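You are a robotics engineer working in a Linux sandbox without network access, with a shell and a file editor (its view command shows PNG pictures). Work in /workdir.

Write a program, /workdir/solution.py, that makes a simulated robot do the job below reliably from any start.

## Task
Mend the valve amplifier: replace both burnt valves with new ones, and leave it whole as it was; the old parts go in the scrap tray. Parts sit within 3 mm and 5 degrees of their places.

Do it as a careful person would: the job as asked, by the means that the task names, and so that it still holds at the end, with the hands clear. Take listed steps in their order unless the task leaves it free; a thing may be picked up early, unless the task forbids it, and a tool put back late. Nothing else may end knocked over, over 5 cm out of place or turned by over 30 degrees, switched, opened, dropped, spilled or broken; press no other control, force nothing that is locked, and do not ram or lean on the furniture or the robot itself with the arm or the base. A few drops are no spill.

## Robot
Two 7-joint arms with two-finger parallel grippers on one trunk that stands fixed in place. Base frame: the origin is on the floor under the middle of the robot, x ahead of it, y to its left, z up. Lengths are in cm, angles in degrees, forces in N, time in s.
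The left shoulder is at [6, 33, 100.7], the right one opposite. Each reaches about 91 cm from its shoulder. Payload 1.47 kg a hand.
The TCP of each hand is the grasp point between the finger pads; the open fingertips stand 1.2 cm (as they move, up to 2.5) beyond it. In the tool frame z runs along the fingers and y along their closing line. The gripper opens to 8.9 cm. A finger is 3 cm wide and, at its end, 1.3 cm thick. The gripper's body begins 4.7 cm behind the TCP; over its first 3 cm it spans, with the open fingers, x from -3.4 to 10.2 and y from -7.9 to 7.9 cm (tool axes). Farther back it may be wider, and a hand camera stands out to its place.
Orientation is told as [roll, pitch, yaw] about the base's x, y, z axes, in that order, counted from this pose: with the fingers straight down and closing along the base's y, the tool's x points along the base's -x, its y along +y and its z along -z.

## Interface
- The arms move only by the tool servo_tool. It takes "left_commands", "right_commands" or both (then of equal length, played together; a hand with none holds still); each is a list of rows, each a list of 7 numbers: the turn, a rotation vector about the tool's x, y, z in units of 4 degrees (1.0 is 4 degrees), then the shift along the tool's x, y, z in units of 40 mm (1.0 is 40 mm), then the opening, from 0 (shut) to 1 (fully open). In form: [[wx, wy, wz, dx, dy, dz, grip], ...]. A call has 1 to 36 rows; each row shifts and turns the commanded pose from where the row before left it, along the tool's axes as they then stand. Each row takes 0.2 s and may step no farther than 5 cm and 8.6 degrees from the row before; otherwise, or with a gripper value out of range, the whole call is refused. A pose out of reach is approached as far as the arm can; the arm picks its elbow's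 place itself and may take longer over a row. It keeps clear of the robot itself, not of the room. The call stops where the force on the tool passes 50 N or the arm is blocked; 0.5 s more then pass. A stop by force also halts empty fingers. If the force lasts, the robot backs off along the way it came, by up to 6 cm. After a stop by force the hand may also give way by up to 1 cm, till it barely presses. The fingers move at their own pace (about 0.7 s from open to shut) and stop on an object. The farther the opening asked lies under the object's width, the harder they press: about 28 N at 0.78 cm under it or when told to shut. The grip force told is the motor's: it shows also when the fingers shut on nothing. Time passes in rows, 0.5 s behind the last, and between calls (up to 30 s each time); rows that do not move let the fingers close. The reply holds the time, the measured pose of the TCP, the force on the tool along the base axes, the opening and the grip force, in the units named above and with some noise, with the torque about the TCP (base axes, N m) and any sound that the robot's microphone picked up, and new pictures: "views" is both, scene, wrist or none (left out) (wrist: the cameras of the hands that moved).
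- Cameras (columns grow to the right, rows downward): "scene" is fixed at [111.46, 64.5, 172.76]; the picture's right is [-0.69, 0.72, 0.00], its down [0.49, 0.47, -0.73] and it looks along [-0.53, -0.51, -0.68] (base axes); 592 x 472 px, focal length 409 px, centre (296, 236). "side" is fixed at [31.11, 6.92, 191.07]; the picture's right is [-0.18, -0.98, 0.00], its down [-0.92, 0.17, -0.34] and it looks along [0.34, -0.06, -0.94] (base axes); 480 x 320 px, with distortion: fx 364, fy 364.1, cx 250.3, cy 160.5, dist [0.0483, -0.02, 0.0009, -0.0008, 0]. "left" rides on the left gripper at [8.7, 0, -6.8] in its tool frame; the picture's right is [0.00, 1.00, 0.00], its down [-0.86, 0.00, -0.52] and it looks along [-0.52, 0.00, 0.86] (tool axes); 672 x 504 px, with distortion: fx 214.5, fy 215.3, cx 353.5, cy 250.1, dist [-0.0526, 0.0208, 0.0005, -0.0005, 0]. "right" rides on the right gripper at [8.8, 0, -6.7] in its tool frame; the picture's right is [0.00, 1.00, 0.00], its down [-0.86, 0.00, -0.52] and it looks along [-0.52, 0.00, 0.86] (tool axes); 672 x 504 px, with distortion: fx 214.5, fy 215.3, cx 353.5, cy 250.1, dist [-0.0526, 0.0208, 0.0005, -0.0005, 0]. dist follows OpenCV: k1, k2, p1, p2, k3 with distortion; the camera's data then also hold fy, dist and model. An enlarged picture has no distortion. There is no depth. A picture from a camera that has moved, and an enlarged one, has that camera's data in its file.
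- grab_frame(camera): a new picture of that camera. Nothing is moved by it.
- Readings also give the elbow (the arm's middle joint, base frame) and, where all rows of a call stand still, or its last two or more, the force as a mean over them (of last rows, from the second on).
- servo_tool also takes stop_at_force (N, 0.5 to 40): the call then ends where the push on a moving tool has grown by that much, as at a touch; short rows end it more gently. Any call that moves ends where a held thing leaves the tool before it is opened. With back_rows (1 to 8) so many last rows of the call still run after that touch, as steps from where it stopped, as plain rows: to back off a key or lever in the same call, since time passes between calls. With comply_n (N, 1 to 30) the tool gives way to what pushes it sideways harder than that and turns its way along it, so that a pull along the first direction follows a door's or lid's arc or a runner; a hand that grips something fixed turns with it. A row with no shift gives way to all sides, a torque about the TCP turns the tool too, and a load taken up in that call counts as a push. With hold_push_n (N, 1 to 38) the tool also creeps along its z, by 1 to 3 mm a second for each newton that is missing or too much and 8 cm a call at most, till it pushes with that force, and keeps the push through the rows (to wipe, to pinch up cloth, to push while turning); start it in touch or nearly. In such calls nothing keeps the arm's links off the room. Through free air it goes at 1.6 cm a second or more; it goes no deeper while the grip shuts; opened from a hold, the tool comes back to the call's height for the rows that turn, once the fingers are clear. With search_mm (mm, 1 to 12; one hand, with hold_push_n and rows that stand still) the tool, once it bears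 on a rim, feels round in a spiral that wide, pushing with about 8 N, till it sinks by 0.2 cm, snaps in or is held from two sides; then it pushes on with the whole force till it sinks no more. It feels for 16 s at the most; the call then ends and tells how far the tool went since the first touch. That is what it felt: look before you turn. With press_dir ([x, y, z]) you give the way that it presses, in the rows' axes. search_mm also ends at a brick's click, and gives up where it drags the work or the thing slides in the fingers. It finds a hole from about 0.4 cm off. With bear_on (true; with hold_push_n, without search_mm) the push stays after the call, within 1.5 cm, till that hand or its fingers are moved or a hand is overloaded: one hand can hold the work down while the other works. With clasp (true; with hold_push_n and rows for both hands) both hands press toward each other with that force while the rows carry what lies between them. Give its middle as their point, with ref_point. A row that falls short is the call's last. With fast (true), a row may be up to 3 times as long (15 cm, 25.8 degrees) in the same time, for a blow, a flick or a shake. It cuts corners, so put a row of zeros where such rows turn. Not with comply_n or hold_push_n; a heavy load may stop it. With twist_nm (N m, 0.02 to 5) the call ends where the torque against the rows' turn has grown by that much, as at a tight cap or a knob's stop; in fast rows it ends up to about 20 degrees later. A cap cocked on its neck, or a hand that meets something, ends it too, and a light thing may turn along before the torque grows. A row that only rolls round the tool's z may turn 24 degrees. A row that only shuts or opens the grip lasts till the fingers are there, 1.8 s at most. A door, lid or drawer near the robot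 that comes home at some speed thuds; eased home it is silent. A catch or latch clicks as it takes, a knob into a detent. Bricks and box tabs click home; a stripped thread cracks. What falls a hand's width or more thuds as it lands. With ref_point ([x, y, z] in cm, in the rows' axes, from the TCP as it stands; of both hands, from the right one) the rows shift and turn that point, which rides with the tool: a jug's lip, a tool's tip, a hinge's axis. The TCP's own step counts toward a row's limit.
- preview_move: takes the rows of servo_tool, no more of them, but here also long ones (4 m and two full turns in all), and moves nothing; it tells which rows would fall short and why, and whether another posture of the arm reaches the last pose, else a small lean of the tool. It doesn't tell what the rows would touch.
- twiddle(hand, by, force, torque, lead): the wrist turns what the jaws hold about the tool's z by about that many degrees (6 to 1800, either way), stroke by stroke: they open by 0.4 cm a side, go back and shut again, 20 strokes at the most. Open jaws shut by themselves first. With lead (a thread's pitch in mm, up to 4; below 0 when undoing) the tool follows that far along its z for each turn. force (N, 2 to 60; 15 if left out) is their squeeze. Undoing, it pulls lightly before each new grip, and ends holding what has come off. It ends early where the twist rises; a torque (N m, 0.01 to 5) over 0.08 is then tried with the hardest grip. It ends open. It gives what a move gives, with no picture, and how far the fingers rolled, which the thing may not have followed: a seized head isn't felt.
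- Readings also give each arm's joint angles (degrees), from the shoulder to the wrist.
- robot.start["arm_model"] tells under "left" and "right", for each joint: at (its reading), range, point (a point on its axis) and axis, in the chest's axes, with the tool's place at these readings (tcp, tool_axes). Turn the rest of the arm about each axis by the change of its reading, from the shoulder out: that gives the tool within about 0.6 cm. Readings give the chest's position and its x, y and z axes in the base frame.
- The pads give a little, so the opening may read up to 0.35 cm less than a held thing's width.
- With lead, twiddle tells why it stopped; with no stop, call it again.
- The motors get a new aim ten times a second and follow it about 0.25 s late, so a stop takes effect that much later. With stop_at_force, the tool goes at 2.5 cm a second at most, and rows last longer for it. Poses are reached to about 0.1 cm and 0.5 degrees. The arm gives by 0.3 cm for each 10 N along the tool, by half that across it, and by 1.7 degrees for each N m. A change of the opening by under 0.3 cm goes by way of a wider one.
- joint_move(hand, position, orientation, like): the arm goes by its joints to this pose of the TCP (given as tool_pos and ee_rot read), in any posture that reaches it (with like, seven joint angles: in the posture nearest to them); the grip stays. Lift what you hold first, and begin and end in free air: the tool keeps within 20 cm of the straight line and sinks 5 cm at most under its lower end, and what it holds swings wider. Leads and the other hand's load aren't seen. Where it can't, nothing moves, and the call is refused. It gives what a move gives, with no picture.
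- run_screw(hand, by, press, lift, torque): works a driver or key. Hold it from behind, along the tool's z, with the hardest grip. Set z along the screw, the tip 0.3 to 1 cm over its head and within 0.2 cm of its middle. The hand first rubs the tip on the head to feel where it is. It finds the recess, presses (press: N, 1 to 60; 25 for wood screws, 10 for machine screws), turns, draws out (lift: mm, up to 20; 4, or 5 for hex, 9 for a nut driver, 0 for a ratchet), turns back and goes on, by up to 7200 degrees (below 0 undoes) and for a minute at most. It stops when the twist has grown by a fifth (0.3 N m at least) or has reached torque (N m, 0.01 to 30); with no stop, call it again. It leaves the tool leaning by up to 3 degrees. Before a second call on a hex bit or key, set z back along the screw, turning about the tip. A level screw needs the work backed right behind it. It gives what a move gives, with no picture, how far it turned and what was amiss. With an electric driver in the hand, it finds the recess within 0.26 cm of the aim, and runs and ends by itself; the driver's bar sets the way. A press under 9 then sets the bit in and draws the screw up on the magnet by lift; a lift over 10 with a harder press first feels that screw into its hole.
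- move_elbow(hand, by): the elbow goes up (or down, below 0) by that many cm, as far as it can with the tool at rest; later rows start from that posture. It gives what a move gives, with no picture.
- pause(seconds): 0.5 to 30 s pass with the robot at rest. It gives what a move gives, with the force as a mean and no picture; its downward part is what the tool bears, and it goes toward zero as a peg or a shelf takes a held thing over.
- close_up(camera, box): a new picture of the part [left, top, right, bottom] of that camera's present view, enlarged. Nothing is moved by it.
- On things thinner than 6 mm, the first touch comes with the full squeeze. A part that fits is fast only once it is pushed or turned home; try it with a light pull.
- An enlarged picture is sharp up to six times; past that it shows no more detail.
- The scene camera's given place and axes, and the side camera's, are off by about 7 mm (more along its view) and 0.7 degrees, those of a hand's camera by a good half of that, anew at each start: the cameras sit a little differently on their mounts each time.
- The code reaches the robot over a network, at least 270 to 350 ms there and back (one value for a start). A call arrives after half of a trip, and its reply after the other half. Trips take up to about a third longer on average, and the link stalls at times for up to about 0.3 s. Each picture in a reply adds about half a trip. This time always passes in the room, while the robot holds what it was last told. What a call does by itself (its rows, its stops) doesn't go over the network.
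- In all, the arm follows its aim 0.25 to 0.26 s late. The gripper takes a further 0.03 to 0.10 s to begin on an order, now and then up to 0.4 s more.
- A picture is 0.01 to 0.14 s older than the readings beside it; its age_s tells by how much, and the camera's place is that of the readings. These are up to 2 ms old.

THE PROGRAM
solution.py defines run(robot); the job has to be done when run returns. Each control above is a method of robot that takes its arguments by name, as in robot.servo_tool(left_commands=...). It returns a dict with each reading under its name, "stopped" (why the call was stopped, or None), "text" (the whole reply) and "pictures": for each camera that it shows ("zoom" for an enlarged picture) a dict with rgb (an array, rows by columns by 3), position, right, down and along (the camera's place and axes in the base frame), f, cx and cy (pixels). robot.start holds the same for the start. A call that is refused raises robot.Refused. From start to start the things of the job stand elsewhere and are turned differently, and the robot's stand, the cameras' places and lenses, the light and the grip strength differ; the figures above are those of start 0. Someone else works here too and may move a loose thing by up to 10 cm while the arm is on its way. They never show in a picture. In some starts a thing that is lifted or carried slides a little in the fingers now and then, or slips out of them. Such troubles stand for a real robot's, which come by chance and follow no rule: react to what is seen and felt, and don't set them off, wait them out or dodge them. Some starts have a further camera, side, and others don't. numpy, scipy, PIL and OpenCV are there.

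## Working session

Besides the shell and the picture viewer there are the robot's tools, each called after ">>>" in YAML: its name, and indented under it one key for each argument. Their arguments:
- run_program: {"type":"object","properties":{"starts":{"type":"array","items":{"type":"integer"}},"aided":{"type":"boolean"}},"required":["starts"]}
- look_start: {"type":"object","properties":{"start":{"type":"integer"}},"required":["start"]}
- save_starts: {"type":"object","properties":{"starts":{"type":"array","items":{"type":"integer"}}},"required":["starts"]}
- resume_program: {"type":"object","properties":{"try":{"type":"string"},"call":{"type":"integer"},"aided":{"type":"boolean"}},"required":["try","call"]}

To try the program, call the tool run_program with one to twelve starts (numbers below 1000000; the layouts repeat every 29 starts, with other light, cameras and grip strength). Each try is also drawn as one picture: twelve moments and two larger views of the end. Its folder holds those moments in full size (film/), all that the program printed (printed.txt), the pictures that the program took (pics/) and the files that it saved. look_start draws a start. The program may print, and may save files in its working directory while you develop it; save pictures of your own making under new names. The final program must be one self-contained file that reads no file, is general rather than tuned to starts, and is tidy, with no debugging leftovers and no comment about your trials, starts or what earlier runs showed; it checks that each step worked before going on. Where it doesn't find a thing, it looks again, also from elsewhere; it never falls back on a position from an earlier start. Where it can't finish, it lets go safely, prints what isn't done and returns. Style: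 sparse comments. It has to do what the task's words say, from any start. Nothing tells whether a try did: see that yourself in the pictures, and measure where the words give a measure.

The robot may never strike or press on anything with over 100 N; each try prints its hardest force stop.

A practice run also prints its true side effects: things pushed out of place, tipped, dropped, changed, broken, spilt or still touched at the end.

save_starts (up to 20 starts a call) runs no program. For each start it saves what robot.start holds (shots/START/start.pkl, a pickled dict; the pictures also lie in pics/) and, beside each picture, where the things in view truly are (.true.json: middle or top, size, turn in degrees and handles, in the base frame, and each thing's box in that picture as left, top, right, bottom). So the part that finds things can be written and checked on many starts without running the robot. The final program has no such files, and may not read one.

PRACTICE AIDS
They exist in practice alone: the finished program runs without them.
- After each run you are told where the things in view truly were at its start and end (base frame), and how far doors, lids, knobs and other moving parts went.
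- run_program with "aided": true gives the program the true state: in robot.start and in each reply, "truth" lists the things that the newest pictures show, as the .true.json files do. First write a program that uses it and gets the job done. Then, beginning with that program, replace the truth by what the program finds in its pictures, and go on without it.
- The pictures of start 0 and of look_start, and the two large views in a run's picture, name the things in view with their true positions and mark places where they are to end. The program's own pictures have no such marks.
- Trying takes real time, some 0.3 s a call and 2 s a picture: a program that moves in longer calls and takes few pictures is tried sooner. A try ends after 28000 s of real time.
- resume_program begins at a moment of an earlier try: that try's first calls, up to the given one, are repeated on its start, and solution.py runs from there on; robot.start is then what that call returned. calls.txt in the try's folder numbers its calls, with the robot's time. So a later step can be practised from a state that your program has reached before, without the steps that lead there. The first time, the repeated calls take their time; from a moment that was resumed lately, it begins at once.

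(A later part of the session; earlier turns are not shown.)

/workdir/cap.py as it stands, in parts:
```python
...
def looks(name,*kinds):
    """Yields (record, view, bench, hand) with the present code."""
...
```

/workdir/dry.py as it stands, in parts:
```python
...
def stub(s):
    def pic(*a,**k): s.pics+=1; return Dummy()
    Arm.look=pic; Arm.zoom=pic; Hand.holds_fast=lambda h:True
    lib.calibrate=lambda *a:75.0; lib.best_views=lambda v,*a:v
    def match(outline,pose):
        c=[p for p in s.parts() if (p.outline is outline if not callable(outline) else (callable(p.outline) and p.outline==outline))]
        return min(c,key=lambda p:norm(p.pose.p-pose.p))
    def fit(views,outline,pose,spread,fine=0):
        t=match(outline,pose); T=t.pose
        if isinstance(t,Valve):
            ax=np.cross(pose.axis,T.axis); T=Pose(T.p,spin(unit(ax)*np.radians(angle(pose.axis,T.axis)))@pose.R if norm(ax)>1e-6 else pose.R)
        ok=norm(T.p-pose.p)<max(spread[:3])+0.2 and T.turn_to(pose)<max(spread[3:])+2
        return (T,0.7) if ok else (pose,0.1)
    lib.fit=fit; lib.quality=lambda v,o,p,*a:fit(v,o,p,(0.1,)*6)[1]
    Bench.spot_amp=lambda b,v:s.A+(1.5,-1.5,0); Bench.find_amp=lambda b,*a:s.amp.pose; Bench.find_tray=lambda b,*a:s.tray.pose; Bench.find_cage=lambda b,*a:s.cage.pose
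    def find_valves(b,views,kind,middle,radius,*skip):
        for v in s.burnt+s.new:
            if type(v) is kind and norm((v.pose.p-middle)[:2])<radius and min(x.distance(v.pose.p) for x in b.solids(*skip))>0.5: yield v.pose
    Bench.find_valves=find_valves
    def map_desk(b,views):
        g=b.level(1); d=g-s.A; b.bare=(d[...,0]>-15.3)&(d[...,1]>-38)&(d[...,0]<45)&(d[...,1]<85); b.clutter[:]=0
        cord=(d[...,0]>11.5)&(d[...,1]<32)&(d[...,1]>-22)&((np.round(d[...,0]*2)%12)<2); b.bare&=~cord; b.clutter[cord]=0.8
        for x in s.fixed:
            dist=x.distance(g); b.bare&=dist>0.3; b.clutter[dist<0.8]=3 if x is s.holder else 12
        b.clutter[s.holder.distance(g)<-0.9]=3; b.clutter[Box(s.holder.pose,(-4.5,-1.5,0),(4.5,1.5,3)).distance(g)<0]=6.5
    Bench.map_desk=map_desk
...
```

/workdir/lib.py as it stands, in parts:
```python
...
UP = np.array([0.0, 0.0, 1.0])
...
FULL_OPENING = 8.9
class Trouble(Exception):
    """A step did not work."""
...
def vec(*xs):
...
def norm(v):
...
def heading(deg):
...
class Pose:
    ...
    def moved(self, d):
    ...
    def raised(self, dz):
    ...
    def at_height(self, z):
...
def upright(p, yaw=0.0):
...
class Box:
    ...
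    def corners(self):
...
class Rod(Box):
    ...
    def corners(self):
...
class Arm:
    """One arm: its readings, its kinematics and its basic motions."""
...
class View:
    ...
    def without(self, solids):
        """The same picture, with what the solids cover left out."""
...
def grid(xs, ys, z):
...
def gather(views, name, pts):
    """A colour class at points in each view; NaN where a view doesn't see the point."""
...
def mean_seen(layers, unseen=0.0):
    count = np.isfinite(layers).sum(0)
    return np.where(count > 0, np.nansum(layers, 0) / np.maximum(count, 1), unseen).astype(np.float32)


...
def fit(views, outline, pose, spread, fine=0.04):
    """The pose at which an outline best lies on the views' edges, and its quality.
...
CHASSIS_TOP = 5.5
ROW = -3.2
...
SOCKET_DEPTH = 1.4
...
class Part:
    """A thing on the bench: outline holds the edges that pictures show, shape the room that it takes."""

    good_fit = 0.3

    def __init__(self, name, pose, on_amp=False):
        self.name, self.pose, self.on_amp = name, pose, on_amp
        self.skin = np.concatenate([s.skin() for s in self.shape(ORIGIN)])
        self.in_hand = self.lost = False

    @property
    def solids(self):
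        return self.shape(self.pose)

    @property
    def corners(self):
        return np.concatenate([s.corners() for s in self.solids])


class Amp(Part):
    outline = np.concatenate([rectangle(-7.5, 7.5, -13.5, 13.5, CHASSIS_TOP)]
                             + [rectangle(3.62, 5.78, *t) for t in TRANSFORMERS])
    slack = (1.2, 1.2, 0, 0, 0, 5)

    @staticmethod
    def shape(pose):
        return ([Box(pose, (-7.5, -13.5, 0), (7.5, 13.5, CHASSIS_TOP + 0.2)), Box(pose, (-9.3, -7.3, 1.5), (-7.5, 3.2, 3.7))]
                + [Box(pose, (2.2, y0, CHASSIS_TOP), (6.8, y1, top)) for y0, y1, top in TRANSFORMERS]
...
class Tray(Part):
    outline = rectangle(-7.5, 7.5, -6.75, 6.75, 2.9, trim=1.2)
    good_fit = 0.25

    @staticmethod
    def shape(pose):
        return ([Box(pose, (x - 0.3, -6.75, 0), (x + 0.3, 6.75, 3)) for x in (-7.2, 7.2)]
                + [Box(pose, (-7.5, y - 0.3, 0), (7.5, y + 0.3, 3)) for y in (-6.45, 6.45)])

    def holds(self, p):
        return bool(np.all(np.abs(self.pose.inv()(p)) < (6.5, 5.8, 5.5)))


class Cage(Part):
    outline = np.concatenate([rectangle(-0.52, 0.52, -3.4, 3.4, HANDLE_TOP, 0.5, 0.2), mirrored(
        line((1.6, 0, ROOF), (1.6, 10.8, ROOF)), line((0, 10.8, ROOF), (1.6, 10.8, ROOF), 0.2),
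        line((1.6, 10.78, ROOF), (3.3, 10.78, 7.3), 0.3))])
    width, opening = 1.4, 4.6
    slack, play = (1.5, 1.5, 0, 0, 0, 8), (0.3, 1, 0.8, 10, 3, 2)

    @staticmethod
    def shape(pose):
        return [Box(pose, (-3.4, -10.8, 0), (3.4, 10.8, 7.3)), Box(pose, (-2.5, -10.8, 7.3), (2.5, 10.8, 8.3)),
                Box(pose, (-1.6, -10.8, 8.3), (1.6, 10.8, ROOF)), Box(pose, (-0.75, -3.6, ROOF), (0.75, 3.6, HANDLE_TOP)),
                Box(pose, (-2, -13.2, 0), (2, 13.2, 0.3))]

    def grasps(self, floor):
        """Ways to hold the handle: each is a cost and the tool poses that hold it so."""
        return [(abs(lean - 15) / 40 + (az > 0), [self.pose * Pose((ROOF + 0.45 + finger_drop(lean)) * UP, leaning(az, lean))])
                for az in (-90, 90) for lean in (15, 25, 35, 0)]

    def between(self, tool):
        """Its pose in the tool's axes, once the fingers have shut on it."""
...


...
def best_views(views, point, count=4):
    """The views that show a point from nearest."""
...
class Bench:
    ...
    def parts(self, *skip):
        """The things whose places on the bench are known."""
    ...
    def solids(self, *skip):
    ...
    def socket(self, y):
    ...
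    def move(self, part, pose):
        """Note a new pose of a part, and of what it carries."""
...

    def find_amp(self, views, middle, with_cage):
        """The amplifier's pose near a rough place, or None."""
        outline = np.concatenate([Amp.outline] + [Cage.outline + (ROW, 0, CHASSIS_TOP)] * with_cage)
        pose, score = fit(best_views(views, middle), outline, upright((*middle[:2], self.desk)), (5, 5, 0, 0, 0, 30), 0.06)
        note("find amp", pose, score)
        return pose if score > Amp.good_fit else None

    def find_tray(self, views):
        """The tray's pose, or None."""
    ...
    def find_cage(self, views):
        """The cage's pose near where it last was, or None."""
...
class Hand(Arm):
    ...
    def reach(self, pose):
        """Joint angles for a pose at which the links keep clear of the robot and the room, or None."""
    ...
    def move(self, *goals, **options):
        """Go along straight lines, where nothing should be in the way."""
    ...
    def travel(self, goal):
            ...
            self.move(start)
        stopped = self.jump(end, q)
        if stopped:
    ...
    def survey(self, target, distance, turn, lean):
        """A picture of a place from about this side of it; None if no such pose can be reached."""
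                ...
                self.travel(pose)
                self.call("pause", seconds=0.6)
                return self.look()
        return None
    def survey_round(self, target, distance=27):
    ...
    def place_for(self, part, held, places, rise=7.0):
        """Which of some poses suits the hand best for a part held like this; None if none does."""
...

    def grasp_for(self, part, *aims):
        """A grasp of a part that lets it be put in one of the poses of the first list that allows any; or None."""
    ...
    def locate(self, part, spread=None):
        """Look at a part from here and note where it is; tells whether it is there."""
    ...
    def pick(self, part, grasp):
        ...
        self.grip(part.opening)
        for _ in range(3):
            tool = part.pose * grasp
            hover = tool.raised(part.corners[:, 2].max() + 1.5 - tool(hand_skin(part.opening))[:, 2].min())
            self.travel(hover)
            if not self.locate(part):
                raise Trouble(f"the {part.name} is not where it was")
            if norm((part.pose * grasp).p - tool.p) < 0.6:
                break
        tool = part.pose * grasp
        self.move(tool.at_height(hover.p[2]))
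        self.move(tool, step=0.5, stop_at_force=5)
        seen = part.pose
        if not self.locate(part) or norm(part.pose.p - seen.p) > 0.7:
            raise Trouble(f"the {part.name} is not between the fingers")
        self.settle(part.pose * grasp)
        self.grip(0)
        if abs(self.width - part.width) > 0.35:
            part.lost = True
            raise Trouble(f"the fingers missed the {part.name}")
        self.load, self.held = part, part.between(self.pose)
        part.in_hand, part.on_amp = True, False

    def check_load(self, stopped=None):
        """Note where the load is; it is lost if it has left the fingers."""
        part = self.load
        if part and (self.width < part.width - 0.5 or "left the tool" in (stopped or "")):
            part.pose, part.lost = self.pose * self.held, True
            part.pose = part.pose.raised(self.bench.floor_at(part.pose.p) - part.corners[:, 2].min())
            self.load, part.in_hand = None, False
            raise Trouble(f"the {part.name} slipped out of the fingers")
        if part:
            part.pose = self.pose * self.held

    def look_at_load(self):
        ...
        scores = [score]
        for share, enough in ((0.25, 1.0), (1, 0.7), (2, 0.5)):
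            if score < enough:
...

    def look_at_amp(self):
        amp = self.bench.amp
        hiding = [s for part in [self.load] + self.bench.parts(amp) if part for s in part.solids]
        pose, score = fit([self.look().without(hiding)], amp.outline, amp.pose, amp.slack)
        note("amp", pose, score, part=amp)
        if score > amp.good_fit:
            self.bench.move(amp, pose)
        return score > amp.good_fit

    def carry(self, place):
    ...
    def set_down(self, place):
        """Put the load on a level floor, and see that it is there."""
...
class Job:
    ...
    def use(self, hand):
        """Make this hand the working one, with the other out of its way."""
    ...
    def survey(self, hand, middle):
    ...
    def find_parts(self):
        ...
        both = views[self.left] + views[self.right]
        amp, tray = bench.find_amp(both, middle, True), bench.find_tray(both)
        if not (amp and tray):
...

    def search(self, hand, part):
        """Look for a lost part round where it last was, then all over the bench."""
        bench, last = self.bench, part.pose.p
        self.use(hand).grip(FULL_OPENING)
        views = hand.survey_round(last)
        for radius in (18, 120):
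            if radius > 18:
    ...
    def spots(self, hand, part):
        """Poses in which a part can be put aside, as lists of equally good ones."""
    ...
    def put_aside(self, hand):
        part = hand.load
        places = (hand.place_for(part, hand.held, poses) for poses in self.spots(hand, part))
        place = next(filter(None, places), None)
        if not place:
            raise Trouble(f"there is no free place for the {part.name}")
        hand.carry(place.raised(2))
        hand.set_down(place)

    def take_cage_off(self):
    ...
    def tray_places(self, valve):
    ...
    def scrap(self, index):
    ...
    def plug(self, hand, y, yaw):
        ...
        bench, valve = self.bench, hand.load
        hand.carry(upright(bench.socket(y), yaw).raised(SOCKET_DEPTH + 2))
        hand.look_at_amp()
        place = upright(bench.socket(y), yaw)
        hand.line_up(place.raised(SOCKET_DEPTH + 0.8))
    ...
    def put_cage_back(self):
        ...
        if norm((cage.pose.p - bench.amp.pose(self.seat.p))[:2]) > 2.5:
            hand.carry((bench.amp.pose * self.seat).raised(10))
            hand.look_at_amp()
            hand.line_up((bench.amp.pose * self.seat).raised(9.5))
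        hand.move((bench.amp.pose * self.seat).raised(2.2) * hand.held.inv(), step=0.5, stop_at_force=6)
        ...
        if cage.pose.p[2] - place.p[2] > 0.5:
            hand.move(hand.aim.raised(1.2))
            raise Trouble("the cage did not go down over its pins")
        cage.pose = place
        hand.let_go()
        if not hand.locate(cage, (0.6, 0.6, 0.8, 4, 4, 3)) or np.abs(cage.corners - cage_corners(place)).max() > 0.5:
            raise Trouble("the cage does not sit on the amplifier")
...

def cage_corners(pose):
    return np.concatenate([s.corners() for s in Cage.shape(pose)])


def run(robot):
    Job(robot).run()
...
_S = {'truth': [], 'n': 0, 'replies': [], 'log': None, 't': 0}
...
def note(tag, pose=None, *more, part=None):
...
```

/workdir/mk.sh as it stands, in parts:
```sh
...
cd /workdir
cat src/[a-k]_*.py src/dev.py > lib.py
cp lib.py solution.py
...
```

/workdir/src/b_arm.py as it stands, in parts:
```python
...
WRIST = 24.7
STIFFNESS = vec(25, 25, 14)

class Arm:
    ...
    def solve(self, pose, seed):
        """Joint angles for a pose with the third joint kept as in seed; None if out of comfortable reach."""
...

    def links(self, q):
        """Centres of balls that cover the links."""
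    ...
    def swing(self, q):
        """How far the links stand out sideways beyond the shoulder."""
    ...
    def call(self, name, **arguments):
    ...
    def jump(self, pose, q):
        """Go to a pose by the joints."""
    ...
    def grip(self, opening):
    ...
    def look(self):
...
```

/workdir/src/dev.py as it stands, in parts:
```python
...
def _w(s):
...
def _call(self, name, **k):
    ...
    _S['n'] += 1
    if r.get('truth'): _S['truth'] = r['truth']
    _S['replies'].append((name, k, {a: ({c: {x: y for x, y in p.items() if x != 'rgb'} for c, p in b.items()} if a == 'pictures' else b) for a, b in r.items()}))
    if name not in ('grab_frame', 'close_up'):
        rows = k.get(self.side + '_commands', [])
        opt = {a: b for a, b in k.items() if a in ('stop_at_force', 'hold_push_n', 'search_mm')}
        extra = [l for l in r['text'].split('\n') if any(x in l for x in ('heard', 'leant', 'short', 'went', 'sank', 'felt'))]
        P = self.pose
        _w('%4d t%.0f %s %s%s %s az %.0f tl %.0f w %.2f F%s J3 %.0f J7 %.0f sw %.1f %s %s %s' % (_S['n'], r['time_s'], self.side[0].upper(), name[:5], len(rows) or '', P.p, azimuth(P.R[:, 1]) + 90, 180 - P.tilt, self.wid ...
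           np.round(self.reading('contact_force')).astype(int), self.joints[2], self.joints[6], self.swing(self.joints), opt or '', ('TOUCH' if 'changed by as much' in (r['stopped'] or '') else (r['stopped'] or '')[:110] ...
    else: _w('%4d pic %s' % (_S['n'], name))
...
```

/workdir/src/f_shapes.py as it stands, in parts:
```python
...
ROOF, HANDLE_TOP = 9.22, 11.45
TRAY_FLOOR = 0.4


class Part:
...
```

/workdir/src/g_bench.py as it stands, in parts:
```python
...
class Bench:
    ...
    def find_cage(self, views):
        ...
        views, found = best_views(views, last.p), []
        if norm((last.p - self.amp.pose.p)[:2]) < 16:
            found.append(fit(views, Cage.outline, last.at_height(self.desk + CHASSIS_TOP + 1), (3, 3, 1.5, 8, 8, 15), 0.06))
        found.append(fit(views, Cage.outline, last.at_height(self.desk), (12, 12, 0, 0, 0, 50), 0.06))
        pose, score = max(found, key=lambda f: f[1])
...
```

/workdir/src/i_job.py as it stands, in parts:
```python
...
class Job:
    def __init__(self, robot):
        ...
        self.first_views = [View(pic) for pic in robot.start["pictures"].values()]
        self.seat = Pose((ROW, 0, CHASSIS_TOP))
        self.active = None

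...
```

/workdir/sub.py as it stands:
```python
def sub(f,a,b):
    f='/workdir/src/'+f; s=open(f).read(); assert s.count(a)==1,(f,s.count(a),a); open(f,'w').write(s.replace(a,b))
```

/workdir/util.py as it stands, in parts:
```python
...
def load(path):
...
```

```bash
cd /workdir && python3 - <<'E'
from sub import sub
sub('b_arm.py','STIFFNESS = vec(25, 25, 14)','STIFFNESS = vec(48, 48, 27)')
sub('b_arm.py','''    def links(self, q):''','''    def tucked(self, pose, q):
        """Joint angles like q for the same pose, with the elbow drawn in from the wall where that helps."""
        other = self.solve(pose, q + 12 * np.eye(7)[2]) if self.side == "right" else None
        return other if other is not None and self.swing(other) < self.swing(q) else q

    def links(self, q):''')
sub('h_hand.py','stopped = self.jump(end, q)','stopped = self.jump(end, self.tucked(end, q))')
sub('f_shapes.py','''    good_fit = 0.3

''','''    # An outline can fit fairly in a wrong place, along its straight edges, but not surely.
    fair_fit, sure_fit = 0.3, 0.6

''')
sub('f_shapes.py','''    good_fit = 0.25
''','''    slack = (1.2, 1.2, 0, 0, 0, 8)
''')
import re
for f in ('g_bench.py','h_hand.py','i_job.py'):
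    s=open('src/'+f).read().replace('good_fit','fair_fit'); open('src/'+f,'w').write(s)
sub('h_hand.py','''        if score > part.fair_fit:
            self.bench.move(part, pose)
        else:
            part.lost = True
        return not part.lost
''','''        if part.is_at(pose, score):
            self.bench.move(part, pose)
        else:
            part.lost = True
        return not part.lost
''')
sub('f_shapes.py','''        return np.concatenate([s.corners() for s in self.solids])

''','''        return np.concatenate([s.corners() for s in self.solids])

    def offset(self, pose):
        """How far any of its points would be from where it is, at another pose."""
        return np.linalg.norm(pose(self.skin) - self.pose(self.skin), axis=1).max()

    def is_at(self, pose, score):
        """Whether a fit is to be believed."""
        return score > self.sure_fit or (score > self.fair_fit and self.offset(pose) < 0.7)

''')
sub('h_hand.py','''    def look_at_amp(self):
        amp = self.bench.amp
        hiding = [s for part in [self.load] + self.bench.parts(amp) if part for s in part.solids]
        pose, score = fit([self.look().without(hiding)], amp.outline, amp.pose, amp.slack)
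        note("amp", pose, score, part=amp)
        if score > amp.fair_fit:
            self.bench.move(amp, pose)
        return score > amp.fair_fit
''','''    def look_past_load(self):
        self.check_load()
        return self.look().without(self.load.solids) if self.load else self.look()

    def look_at_amp(self):
        """Note just where the amplifier is; tells whether it is about where it was."""
        amp = self.bench.amp
        pose, score = fit([self.look_past_load().without(self.bench.solids(amp))], amp.outline, amp.pose, amp.slack)
        note("amp", pose, score, amp.offset(pose), part=amp)
        there = amp.is_at(pose, score)
        if there:
            self.bench.move(amp, pose)
        return there

    def look_at_tray(self):
        """Whether the tray is still where it was."""
        tray = self.bench.tray
        view = self.look_past_load().without(self.bench.solids(tray))
        pose, score = fit([view], tray.outline, tray.pose, tray.slack, 0.08)
        wood = gather([view], "wood", tray.pose(grid(np.linspace(-6.5, 6.5, 27), np.linspace(-5.8, 5.8, 24), 2.9)))
        note("tray", pose, score, float(mean_seen(wood.ravel(), 1)), part=tray)
        return score > tray.fair_fit and mean_seen(wood.ravel(), 1) < 0.04
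''')
sub('c_view.py','''np.nansum(layers, 0) / np.maximum(count, 1), unseen).astype(np.float32)''','''np.nansum(layers, 0) / np.maximum(count, 1), unseen).astype(np.float32)''')
sub('h_hand.py','''                self.call("pause", seconds=0.6)
                return self.look()''','''                self.call("pause", seconds=0.6)
                return self.look_past_load()''')
sub('i_job.py','''        for _ in range(3):
            places = (hand.place_for(valve, hand.held, poses) for poses in self.tray_places(valve))
            place = next(filter(None, places), None)
            if not place:
                raise Trouble("there is no place in the tray that the hand can reach")
            hand.carry(place.raised(4.5))
            before = bench.tray.pose
            self.look_at_tray(hand)
            if norm(bench.tray.pose.p - before.p) < 0.6:
                return hand.set_down(place)
        raise Trouble("the tray keeps changing its place")

    def look_at_tray(self, hand):
        bench, tray = self.bench, self.bench.tray
        view = hand.look()
        hiding = [s for part in bench.burnt for s in part.solids]
        pose, score = fit([view.without(hiding)], tray.outline, tray.pose, (1.2, 1.2, 0, 0, 0, 8), 0.08)
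        note("tray", pose, score, part=tray)
        if score < tray.fair_fit:
            pose = bench.find_tray(hand.survey_round(tray.pose.p, 32))
        if not pose:
            raise Trouble("the tray is not in view")
        bench.move(tray, pose)

    def check_tray(self):
        hand, bench = self.use(self.right), self.bench
        if not hand.load and hand.survey(bench.tray.pose.p + 4 * UP, 24, 45, 10):
            self.look_at_tray(hand)
            for valve in bench.burnt:
                hand.locate(valve)
        for index in (0, 1):
            self.scrap(index)
''','''        place = hand.place_among(self.tray_places(valve))
        self.bring(hand, place.raised(4.5), bench.tray)
        hand.set_down(place)

    def check_tray(self):
        hand, bench = self.use(self.right), self.bench
        if not hand.load and hand.survey(bench.tray.pose.p + 4 * UP, 24, 45, 10):
            for valve in bench.burnt:
                hand.locate(valve)
            if any(valve.lost for valve in bench.burnt):
                self.find_again(hand, bench.tray)
        for index in (0, 1):
            self.scrap(index)
''')
sub('i_job.py','''        part = hand.load
        places = (hand.place_for(part, hand.held, poses) for poses in self.spots(hand, part))
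        place = next(filter(None, places), None)
        if not place:
            raise Trouble(f"there is no free place for the {part.name}")
        hand.carry(place.raised(2))
        hand.set_down(place)
''','''        place = hand.place_among(self.spots(hand, hand.load))
        hand.carry(place.raised(2))
        hand.set_down(place)

    def bring(self, hand, place, base):
        """Carry the load to a pose over the amplifier or the tray, and see that this has not been moved."""
        hand.carry(place)
        if not (hand.look_at_amp() if base is self.bench.amp else hand.look_at_tray()):
            if self.find_again(hand, base) > 0.8:
                raise Trouble(f"the {base.name} has been moved")
            hand.carry(place)
''')
sub('h_hand.py','''    def grasp_for(self, part, *aims):''','''    def place_among(self, aims):
        """A pose for the load from the first list of poses that has one in reach."""
        for places in aims:
            place = self.place_for(self.load, self.held, places)
            if place:
                return place
        raise Trouble(f"there is no free place in reach for the {self.load.name}")

    def grasp_for(self, part, *aims):''')
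sub('i_job.py','''    def search(self, hand, part):
        """Look for a lost part round where it last was, then all over the bench."""
        bench, last = self.bench, part.pose.p
        self.use(hand).grip(FULL_OPENING)
        views = hand.survey_round(last)
''','''    def find_again(self, hand, base, views=None):
        """Look at the amplifier or the tray from all round; gives how far from its former place it is."""
        bench = self.bench
        views = [view.without(bench.solids(base)) for view in views or hand.survey_round(base.pose.p, 34)]
        pose = views and (bench.find_tray(views) if base is bench.tray else bench.find_amp(views, base.pose, False))
        if not pose:
            raise Trouble(f"the {base.name} is not in view")
        offset = base.offset(pose)
        bench.move(base, pose)
        return offset

    def search(self, hand, part):
        """Look for a lost part round where it last was, then all over the bench."""
        bench = self.bench
        self.use(hand).grip(FULL_OPENING)
        views = hand.survey_round(part.pose.p)
        if part.on_amp:
            self.find_again(hand, bench.amp, views)
        last = part.pose.p
''')
sub('i_job.py','''bench.find_amp(both, middle, True)''','''bench.find_amp(both, upright((*middle[:2], bench.desk)), True)''')
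sub('g_bench.py','''    def find_amp(self, views, middle, with_cage):
        """The amplifier's pose near a rough place, or None."""
        outline = np.concatenate([Amp.outline] + [Cage.outline + (ROW, 0, CHASSIS_TOP)] * with_cage)
        pose, score = fit(best_views(views, middle), outline, upright((*middle[:2], self.desk)), (5, 5, 0, 0, 0, 30), 0.06)
''','''    def find_amp(self, views, rough, with_cage):
        """The amplifier's pose near a rough one, or None."""
        outline = np.concatenate([Amp.outline] + [Cage.outline + (ROW, 0, CHASSIS_TOP)] * with_cage)
        views = best_views(views, rough.p)
        for far in (5, 11):
            pose, score = max((fit(views, outline, rough, (far, far, 0, 0, 0, turn), 0.06) for turn in (4, 30)), key=lambda f: f[1])
            if score > 0.45:
                break
''')
sub('i_job.py','''        hand.carry(upright(bench.socket(y), yaw).raised(SOCKET_DEPTH + 2))
        hand.look_at_amp()
''','''        self.bring(hand, upright(bench.socket(y), yaw).raised(SOCKET_DEPTH + 2), bench.amp)
''')
sub('i_job.py','''            hand.carry((bench.amp.pose * self.seat).raised(10))
            hand.look_at_amp()
''','''            self.bring(hand, (bench.amp.pose * self.seat).raised(10), bench.amp)
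''')
sub('i_job.py',''' or np.abs(cage.corners - cage_corners(place)).max() > 0.5:''',''' or cage.offset(place) > 0.6:''')
sub('i_job.py','''def cage_corners(pose):
    return np.concatenate([s.corners() for s in Cage.shape(pose)])


''','')
E
./mk.sh; cat > /tmp/a.py <<'E'
import sys; sys.path.insert(0,'/workdir')
from lib import *
import cap,lib,time
lib._S['path']='/tmp/x.log'
rng=np.random.default_rng(1); res={}
for name in sys.argv[1:]:
    for r,v,b,h in cap.looks(name,'locate','look_at_amp'):
        if r['kind']=='locate':
            p=r['obj']; T=r['posts'][r['part']]; sp=p.slack; view=v
        else:
            p=b.amp; T=r['posts'][0]; sp=p.slack; view=v.without(b.solids(p)+r['obj'].solids)
        pose,sc=fit([view],p.outline,p.pose,sp); res.setdefault(p.name+' true',[]).append((sc,p.offset(pose),p.is_at(pose,sc)))
        for k in range(6 if isinstance(p,Valve) else 12):
            d=rng.uniform(1.8,5)*heading(rng.choice([0,90,180,270])+rng.normal()*15 if k%2 else rng.uniform(0,360))
            p.pose=T.moved(d)
            pose,sc=fit([view],p.outline,p.pose,sp); e=norm(pose.p-T.p)
            if e>0.6: res.setdefault(p.name,[]).append((sc,e,p.is_at(pose,sc)))
for k,a in res.items():
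    a=np.array(a)
    if 'true' in k: print(k,len(a),'accepted',a[:,2].sum(),'min score',a[:,0].min().round(2),'offsets',np.sort(a[:,1])[-4:])
    else: print(k,len(a),'false accepts',a[a[:,2]>0][:,:2].tolist().__len__(),a[a[:,2]>0][:,:2].T)
E
(python3 /tmp/a.py 018_start1 018_start27 > /tmp/d1.txt 2>&1 & python3 /tmp/a.py 018_start36 018_start52 >/tmp/d2.txt 2>&1; wait); cat /tmp/d1.txt /tmp/d2.txt
```

```text
cage true 12 accepted 12.0 min score 0.7 offsets [0.09 0.1  0.1  0.12]
cage 134 false accepts 4 [[0.45 0.42 0.33 0.31]
 [2.13 2.8  3.77 3.7 ]]
burnt valve true 16 accepted 16.0 min score 0.61 offsets [0.24 0.31 0.34 0.4 ]
burnt valve 89 false accepts 1 [[0.36]
 [4.6 ]]
new valve true 12 accepted 12.0 min score 0.63 offsets [0.06 0.09 0.11 0.24]
new valve 62 false accepts 0 []
amplifier true 8 accepted 8.0 min score 0.4 offsets [0.13 0.17 0.25 0.42]
amplifier 94 false accepts 5 [[0.35 0.35 0.3  0.32 0.32]
 [4.15 4.15 2.48 2.71 1.89]]
cage true 12 accepted 12.0 min score 0.68 offsets [0.13 0.15 0.15 0.2 ]
cage 133 false accepts 5 [[0.53 0.45 0.45 0.45 0.5 ]
 [4.41 2.18 2.18 3.45 1.85]]
burnt valve true 16 accepted 16.0 min score 0.57 offsets [0.23 0.29 0.65 0.67]
burnt valve 91 false accepts 0 []
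new valve true 12 accepted 12.0 min score 0.65 offsets [0.07 0.08 0.09 0.09]
new valve 61 false accepts 0 []
amplifier true 8 accepted 8.0 min score 0.42 offsets [0.12 0.13 0.15 0.24]
amplifier 94 false accepts 5 [[0.31 0.3  0.32 0.33 0.32]
 [3.09 3.07 2.94 2.13 3.7 ]]
```

```bash
cd /workdir && python3 - <<'E'
from sub import sub
sub('f_shapes.py','(0.3, 1, 0.8, 10, 3, 2)','(0.3, 2, 0.8, 10, 3, 2)')
sub('h_hand.py','(1, 0.7), (2, 0.5))','(1, 0.7), (2, 0.55))')
sub('i_job.py','''            hand.move(hand.aim.raised(1.2))
''','''            hand.move(hand.aim.raised(1.2))
''')
s=open('dry.py').read()
s=s.replace("Arm.look=pic;","Hand.look_at_tray=lambda h:h.bench.tray.offset(s.tray.pose)<2; Arm.look=pic;")
open('dry.py','w').write(s)
E
./mk.sh; cat > /tmp/a.py <<'E'
import sys; sys.path.insert(0,'/workdir')
from lib import *
import cap,lib,time
lib._S['path']='/tmp/x.log'
rng=np.random.default_rng(1); res={}
for name in sys.argv[1:]:
    L=list(cap.looks(name)); first=[x for x in L if x[0]['kind']=='locate']; b=first[0][2]
    cams={x[0]['side']:x[3].camera for x in first}
    V={'left':[],'right':[]}
    for r,v,_,h in L[:10]:
        v.pose=v.tool*cams[r['side']]; V[r['side']].append(v)
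    A=b.amp.pose; C=b.cage.pose
    for side in V:
      for k in range(4):
        d=rng.uniform(2,10)*heading(rng.uniform(0,360)); t=time.time(); y=rng.uniform(-20,20)*(k%2)
        p=b.find_amp([v.without(b.solids(b.amp)) for v in V[side][:3]],upright(A.p+d,y),False); t1=time.time()-t
        b.cage.pose=upright(C.p+d*(0.3 if k<2 else 1),y*0.5); t=time.time()
        c=b.find_cage(V[side][:3]); b.cage.pose=C
        print(name,side,d[:2],round(y),'amp',p and b.amp.offset(p).round(2),'%.1fs'%t1,'cage',c and b.cage.offset(c).round(2),'%.1fs'%(time.time()-t))
E
(python3 /tmp/a.py 018_start1 018_start27 > /tmp/d1.txt 2>&1 & python3 /tmp/a.py 018_start36 018_start52 >/tmp/d2.txt 2>&1; wait); cat /tmp/d1.txt /tmp/d2.txt
```

```text
018_start1 left [ 5.8  -1.87] 0 amp 0.12 9.6s cage 0.24 10.9s
018_start1 left [-3.63  8.87] -3 amp 0.12 8.8s cage 0.21 9.4s
018_start1 left [-7.26  4.66] 0 amp 0.1 9.2s cage 5.77 9.3s
018_start1 left [ 0.05 -2.22] 2 amp 0.09 3.9s cage 0.24 11.2s
018_start1 right [ 1.11 -4.5 ] 0 amp 0.11 4.5s cage 0.25 11.0s
018_start1 right [3.75 4.2 ] -4 amp 0.11 4.2s cage 0.24 9.6s
018_start1 right [-0.28  3.62] 0 amp 0.11 3.7s cage 0.25 8.9s
018_start1 right [-4.22  0.39] 19 amp 4.73 8.9s cage 0.34 8.9s
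018_start27 left [-1.53 -9.57] 0 amp 0.18 8.8s cage 0.12 9.7s
018_start27 left [2.24 3.57] 19 amp 0.17 3.7s cage 0.13 8.7s
018_start27 left [4.57 4.08] 0 amp 0.17 3.7s cage 1.35 8.9s
018_start27 left [-6.23 -5.35] 17 amp 0.18 8.7s cage None 8.8s
018_start27 right [-2.28 -0.41] 0 amp 0.07 3.7s cage 0.21 10.0s
018_start27 right [-1.58 -1.94] 14 amp None 9.0s cage 0.2 9.4s
018_start27 right [-0.43  6.73] 0 amp None 11.1s cage 3.03 13.4s
018_start27 right [-6.06 -0.42] 10 amp None 12.6s cage 4.53 12.7s
018_start36 left [ 5.8  -1.87] 0 amp 0.24 9.3s cage 0.23 11.0s
018_start36 left [-3.63  8.87] -3 amp 0.22 9.0s cage 0.23 9.3s
018_start36 left [-7.26  4.66] 0 amp 0.24 8.9s cage None 8.8s
018_start36 left [ 0.05 -2.22] 2 amp 0.23 3.9s cage 0.24 10.2s
018_start36 right [ 1.11 -4.5 ] 0 amp 0.07 3.9s cage 0.11 10.5s
018_start36 right [3.75 4.2 ] -4 amp 0.07 4.4s cage 0.12 9.4s
018_start36 right [-0.28  3.62] 0 amp 0.06 3.7s cage 0.13 8.6s
018_start36 right [-4.22  0.39] 19 amp 0.07 3.7s cage 0.36 8.6s
018_start52 left [-1.53 -9.57] 0 amp 0.08 8.6s cage 0.28 9.6s
018_start52 left [2.24 3.57] 19 amp 0.07 3.6s cage 0.3 8.5s
018_start52 left [4.57 4.08] 0 amp 0.09 3.6s cage 1.2 8.5s
018_start52 left [-6.23 -5.35] 17 amp 0.08 8.9s cage None 8.8s
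018_start52 right [-2.28 -0.41] 0 amp 0.26 3.7s cage 0.39 9.6s
018_start52 right [-1.58 -1.94] 14 amp 0.27 3.7s cage 0.38 8.9s
018_start52 right [-0.43  6.73] 0 amp None 8.8s cage 3.01 9.7s
018_start52 right [-6.06 -0.42] 10 amp 0.27 10.7s cage 4.6 13.2s
```

```bash
cd /workdir && python3 - <<'E'
from sub import sub
sub('g_bench.py','''        if norm((last.p - self.amp.pose.p)[:2]) < 16:
            found.append(fit(views, Cage.outline, last.at_height(self.desk + CHASSIS_TOP + 1), (3, 3, 1.5, 8, 8, 15), 0.06))
''','''        if norm((last.p - self.amp.pose.p)[:2]) < 22:
            for near in (last, self.amp.pose * SEAT):
                found.append(fit(views, Cage.outline, near.at_height(self.desk + CHASSIS_TOP + 1), (3, 3, 1.5, 8, 8, 15), 0.06))
''')
sub('f_shapes.py','''TRAY_FLOOR = 0.4
''','''TRAY_FLOOR = 0.4
SEAT = Pose((ROW, 0, CHASSIS_TOP))
''')
s=open('src/i_job.py').read().replace("        self.seat = Pose((ROW, 0, CHASSIS_TOP))\n","").replace("self.seat","SEAT"); open('src/i_job.py','w').write(s)
s=open('src/dev.py').read()
s=s.replace("    if r.get('truth'): _S['truth'] = r['truth']\n","""    if r.get('truth'):
        _S['truth'] = r['truth']
        for t in r['truth']:
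            if t['name'] in ('power valve', 'burnt valve', 'valve cage', 'scrap tray', 'valve holder', 'valve amplifier', 'small valve') and 'centre' in t:
                old = _S.setdefault('seen', {}).setdefault(t['name'], [])
                if not any(norm(np.subtract(t['centre'], c)) < 0.5 for c in old):
                    old.append(t['centre'])
                    if _S['n'] > 45 and norm(t['centre'] - self.pose.p) > 7: _w('# TRUTH %s %s yaw %s tilt %s' % (t['name'], t['centre'], t['yaw'], t['tilt']))
""")
open('src/dev.py','w').write(s)
E
./mk.sh; (python3 dry.py 'range(0,15)' 'events=0.05' > /tmp/d1.txt 2>&1 &  python3 dry.py 'range(15,29)' 'events=0.05' > /tmp/d2.txt 2>&1; wait); cat /tmp/d1.txt /tmp/d2.txt | cut -c1-330
```

```text
0 OK  [59.8 -2. ] calls 133 pics 47 10s   
1 OK  [ 59.8 -12. ] calls 130 pics 47 9s   
2 OK  [59.8 -7. ] calls 131 pics 47 9s   
3 OK  [44.8 -7. ] calls 142 pics 50 10s  ['scrapping burnt valve 2: the scrap tray has been moved'] 
4 OK  [59.8 -2. ] calls 132 pics 47 8s   
5 OK  [54.8 -2. ] calls 142 pics 50 9s  ['scrapping burnt valve 1: the scrap tray has been moved'] 
6 OK  [49.8 -7. ] calls 140 pics 50 10s  ['scrapping burnt valve 1: the scrap tray has been moved'] 
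7 OK  [44.8 -2. ] calls 132 pics 47 9s   
8 OK  [54.8 -2. ] calls 131 pics 47 9s   
9 OK  [49.8 -7. ] calls 131 pics 47 10s   
10 OK  [54.8 -2. ] calls 130 pics 47 9s   
11 OK  [59.8 -2. ] calls 131 pics 47 9s   
12 OK  [49.8 -7. ] calls 132 pics 47 10s   
13 OK  [64.8 -2. ] calls 132 pics 47 10s   
14 OK  [54.8 -7. ] calls 130 pics 47 10s   
15 OK  [54.8 -2. ] calls 143 pics 51 10s  ['fitting new valve 2: the new valve is not where it was'] 
16 OK  [54.8 -2. ] calls 130 pics 47 8s   
17 OK  [49.8 -2. ] calls 131 pics 47 8s   
18 OK  [49.8 -7. ] calls 165 pics 58 10s  ['scrapping burnt valve 1: the scrap tray has been moved', 'fitting new valve 1: the new valve is not where it was', 'fitting new valve 2: the new valve is not where it was'] 
19 OK  [49.8 -2. ] calls 144 pics 51 9s  ['fitting new valve 1: the new valve is not where it was'] 
20 OK  [64.8 -2. ] calls 145 pics 51 9s  ['fitting new valve 1: the new valve is not where it was'] 
21 OK  [59.8 -2. ] calls 132 pics 47 8s   
22 OK  [64.8 -7. ] calls 131 pics 47 9s   
23 OK  [39.8 -7. ] calls 143 pics 50 9s  ['scrapping burnt valve 2: the scrap tray has been moved'] 
24 OK  [54.8 -2. ] calls 143 pics 51 12s  ['fitting new valve 1: the new valve is not where it was'] 
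25 OK  [49.8 -7. ] calls 131 pics 47 9s   
26 OK  [54.8 -2. ] calls 131 pics 47 10s   
27 OK  [64.8 -2. ] calls 150 pics 51 11s  ['fitting new valve 1: the new valve is not where it was'] 
28 OK  [ 54.8 -12. ] calls 132 pics 47 9s {'other hand': 3.1}  
```

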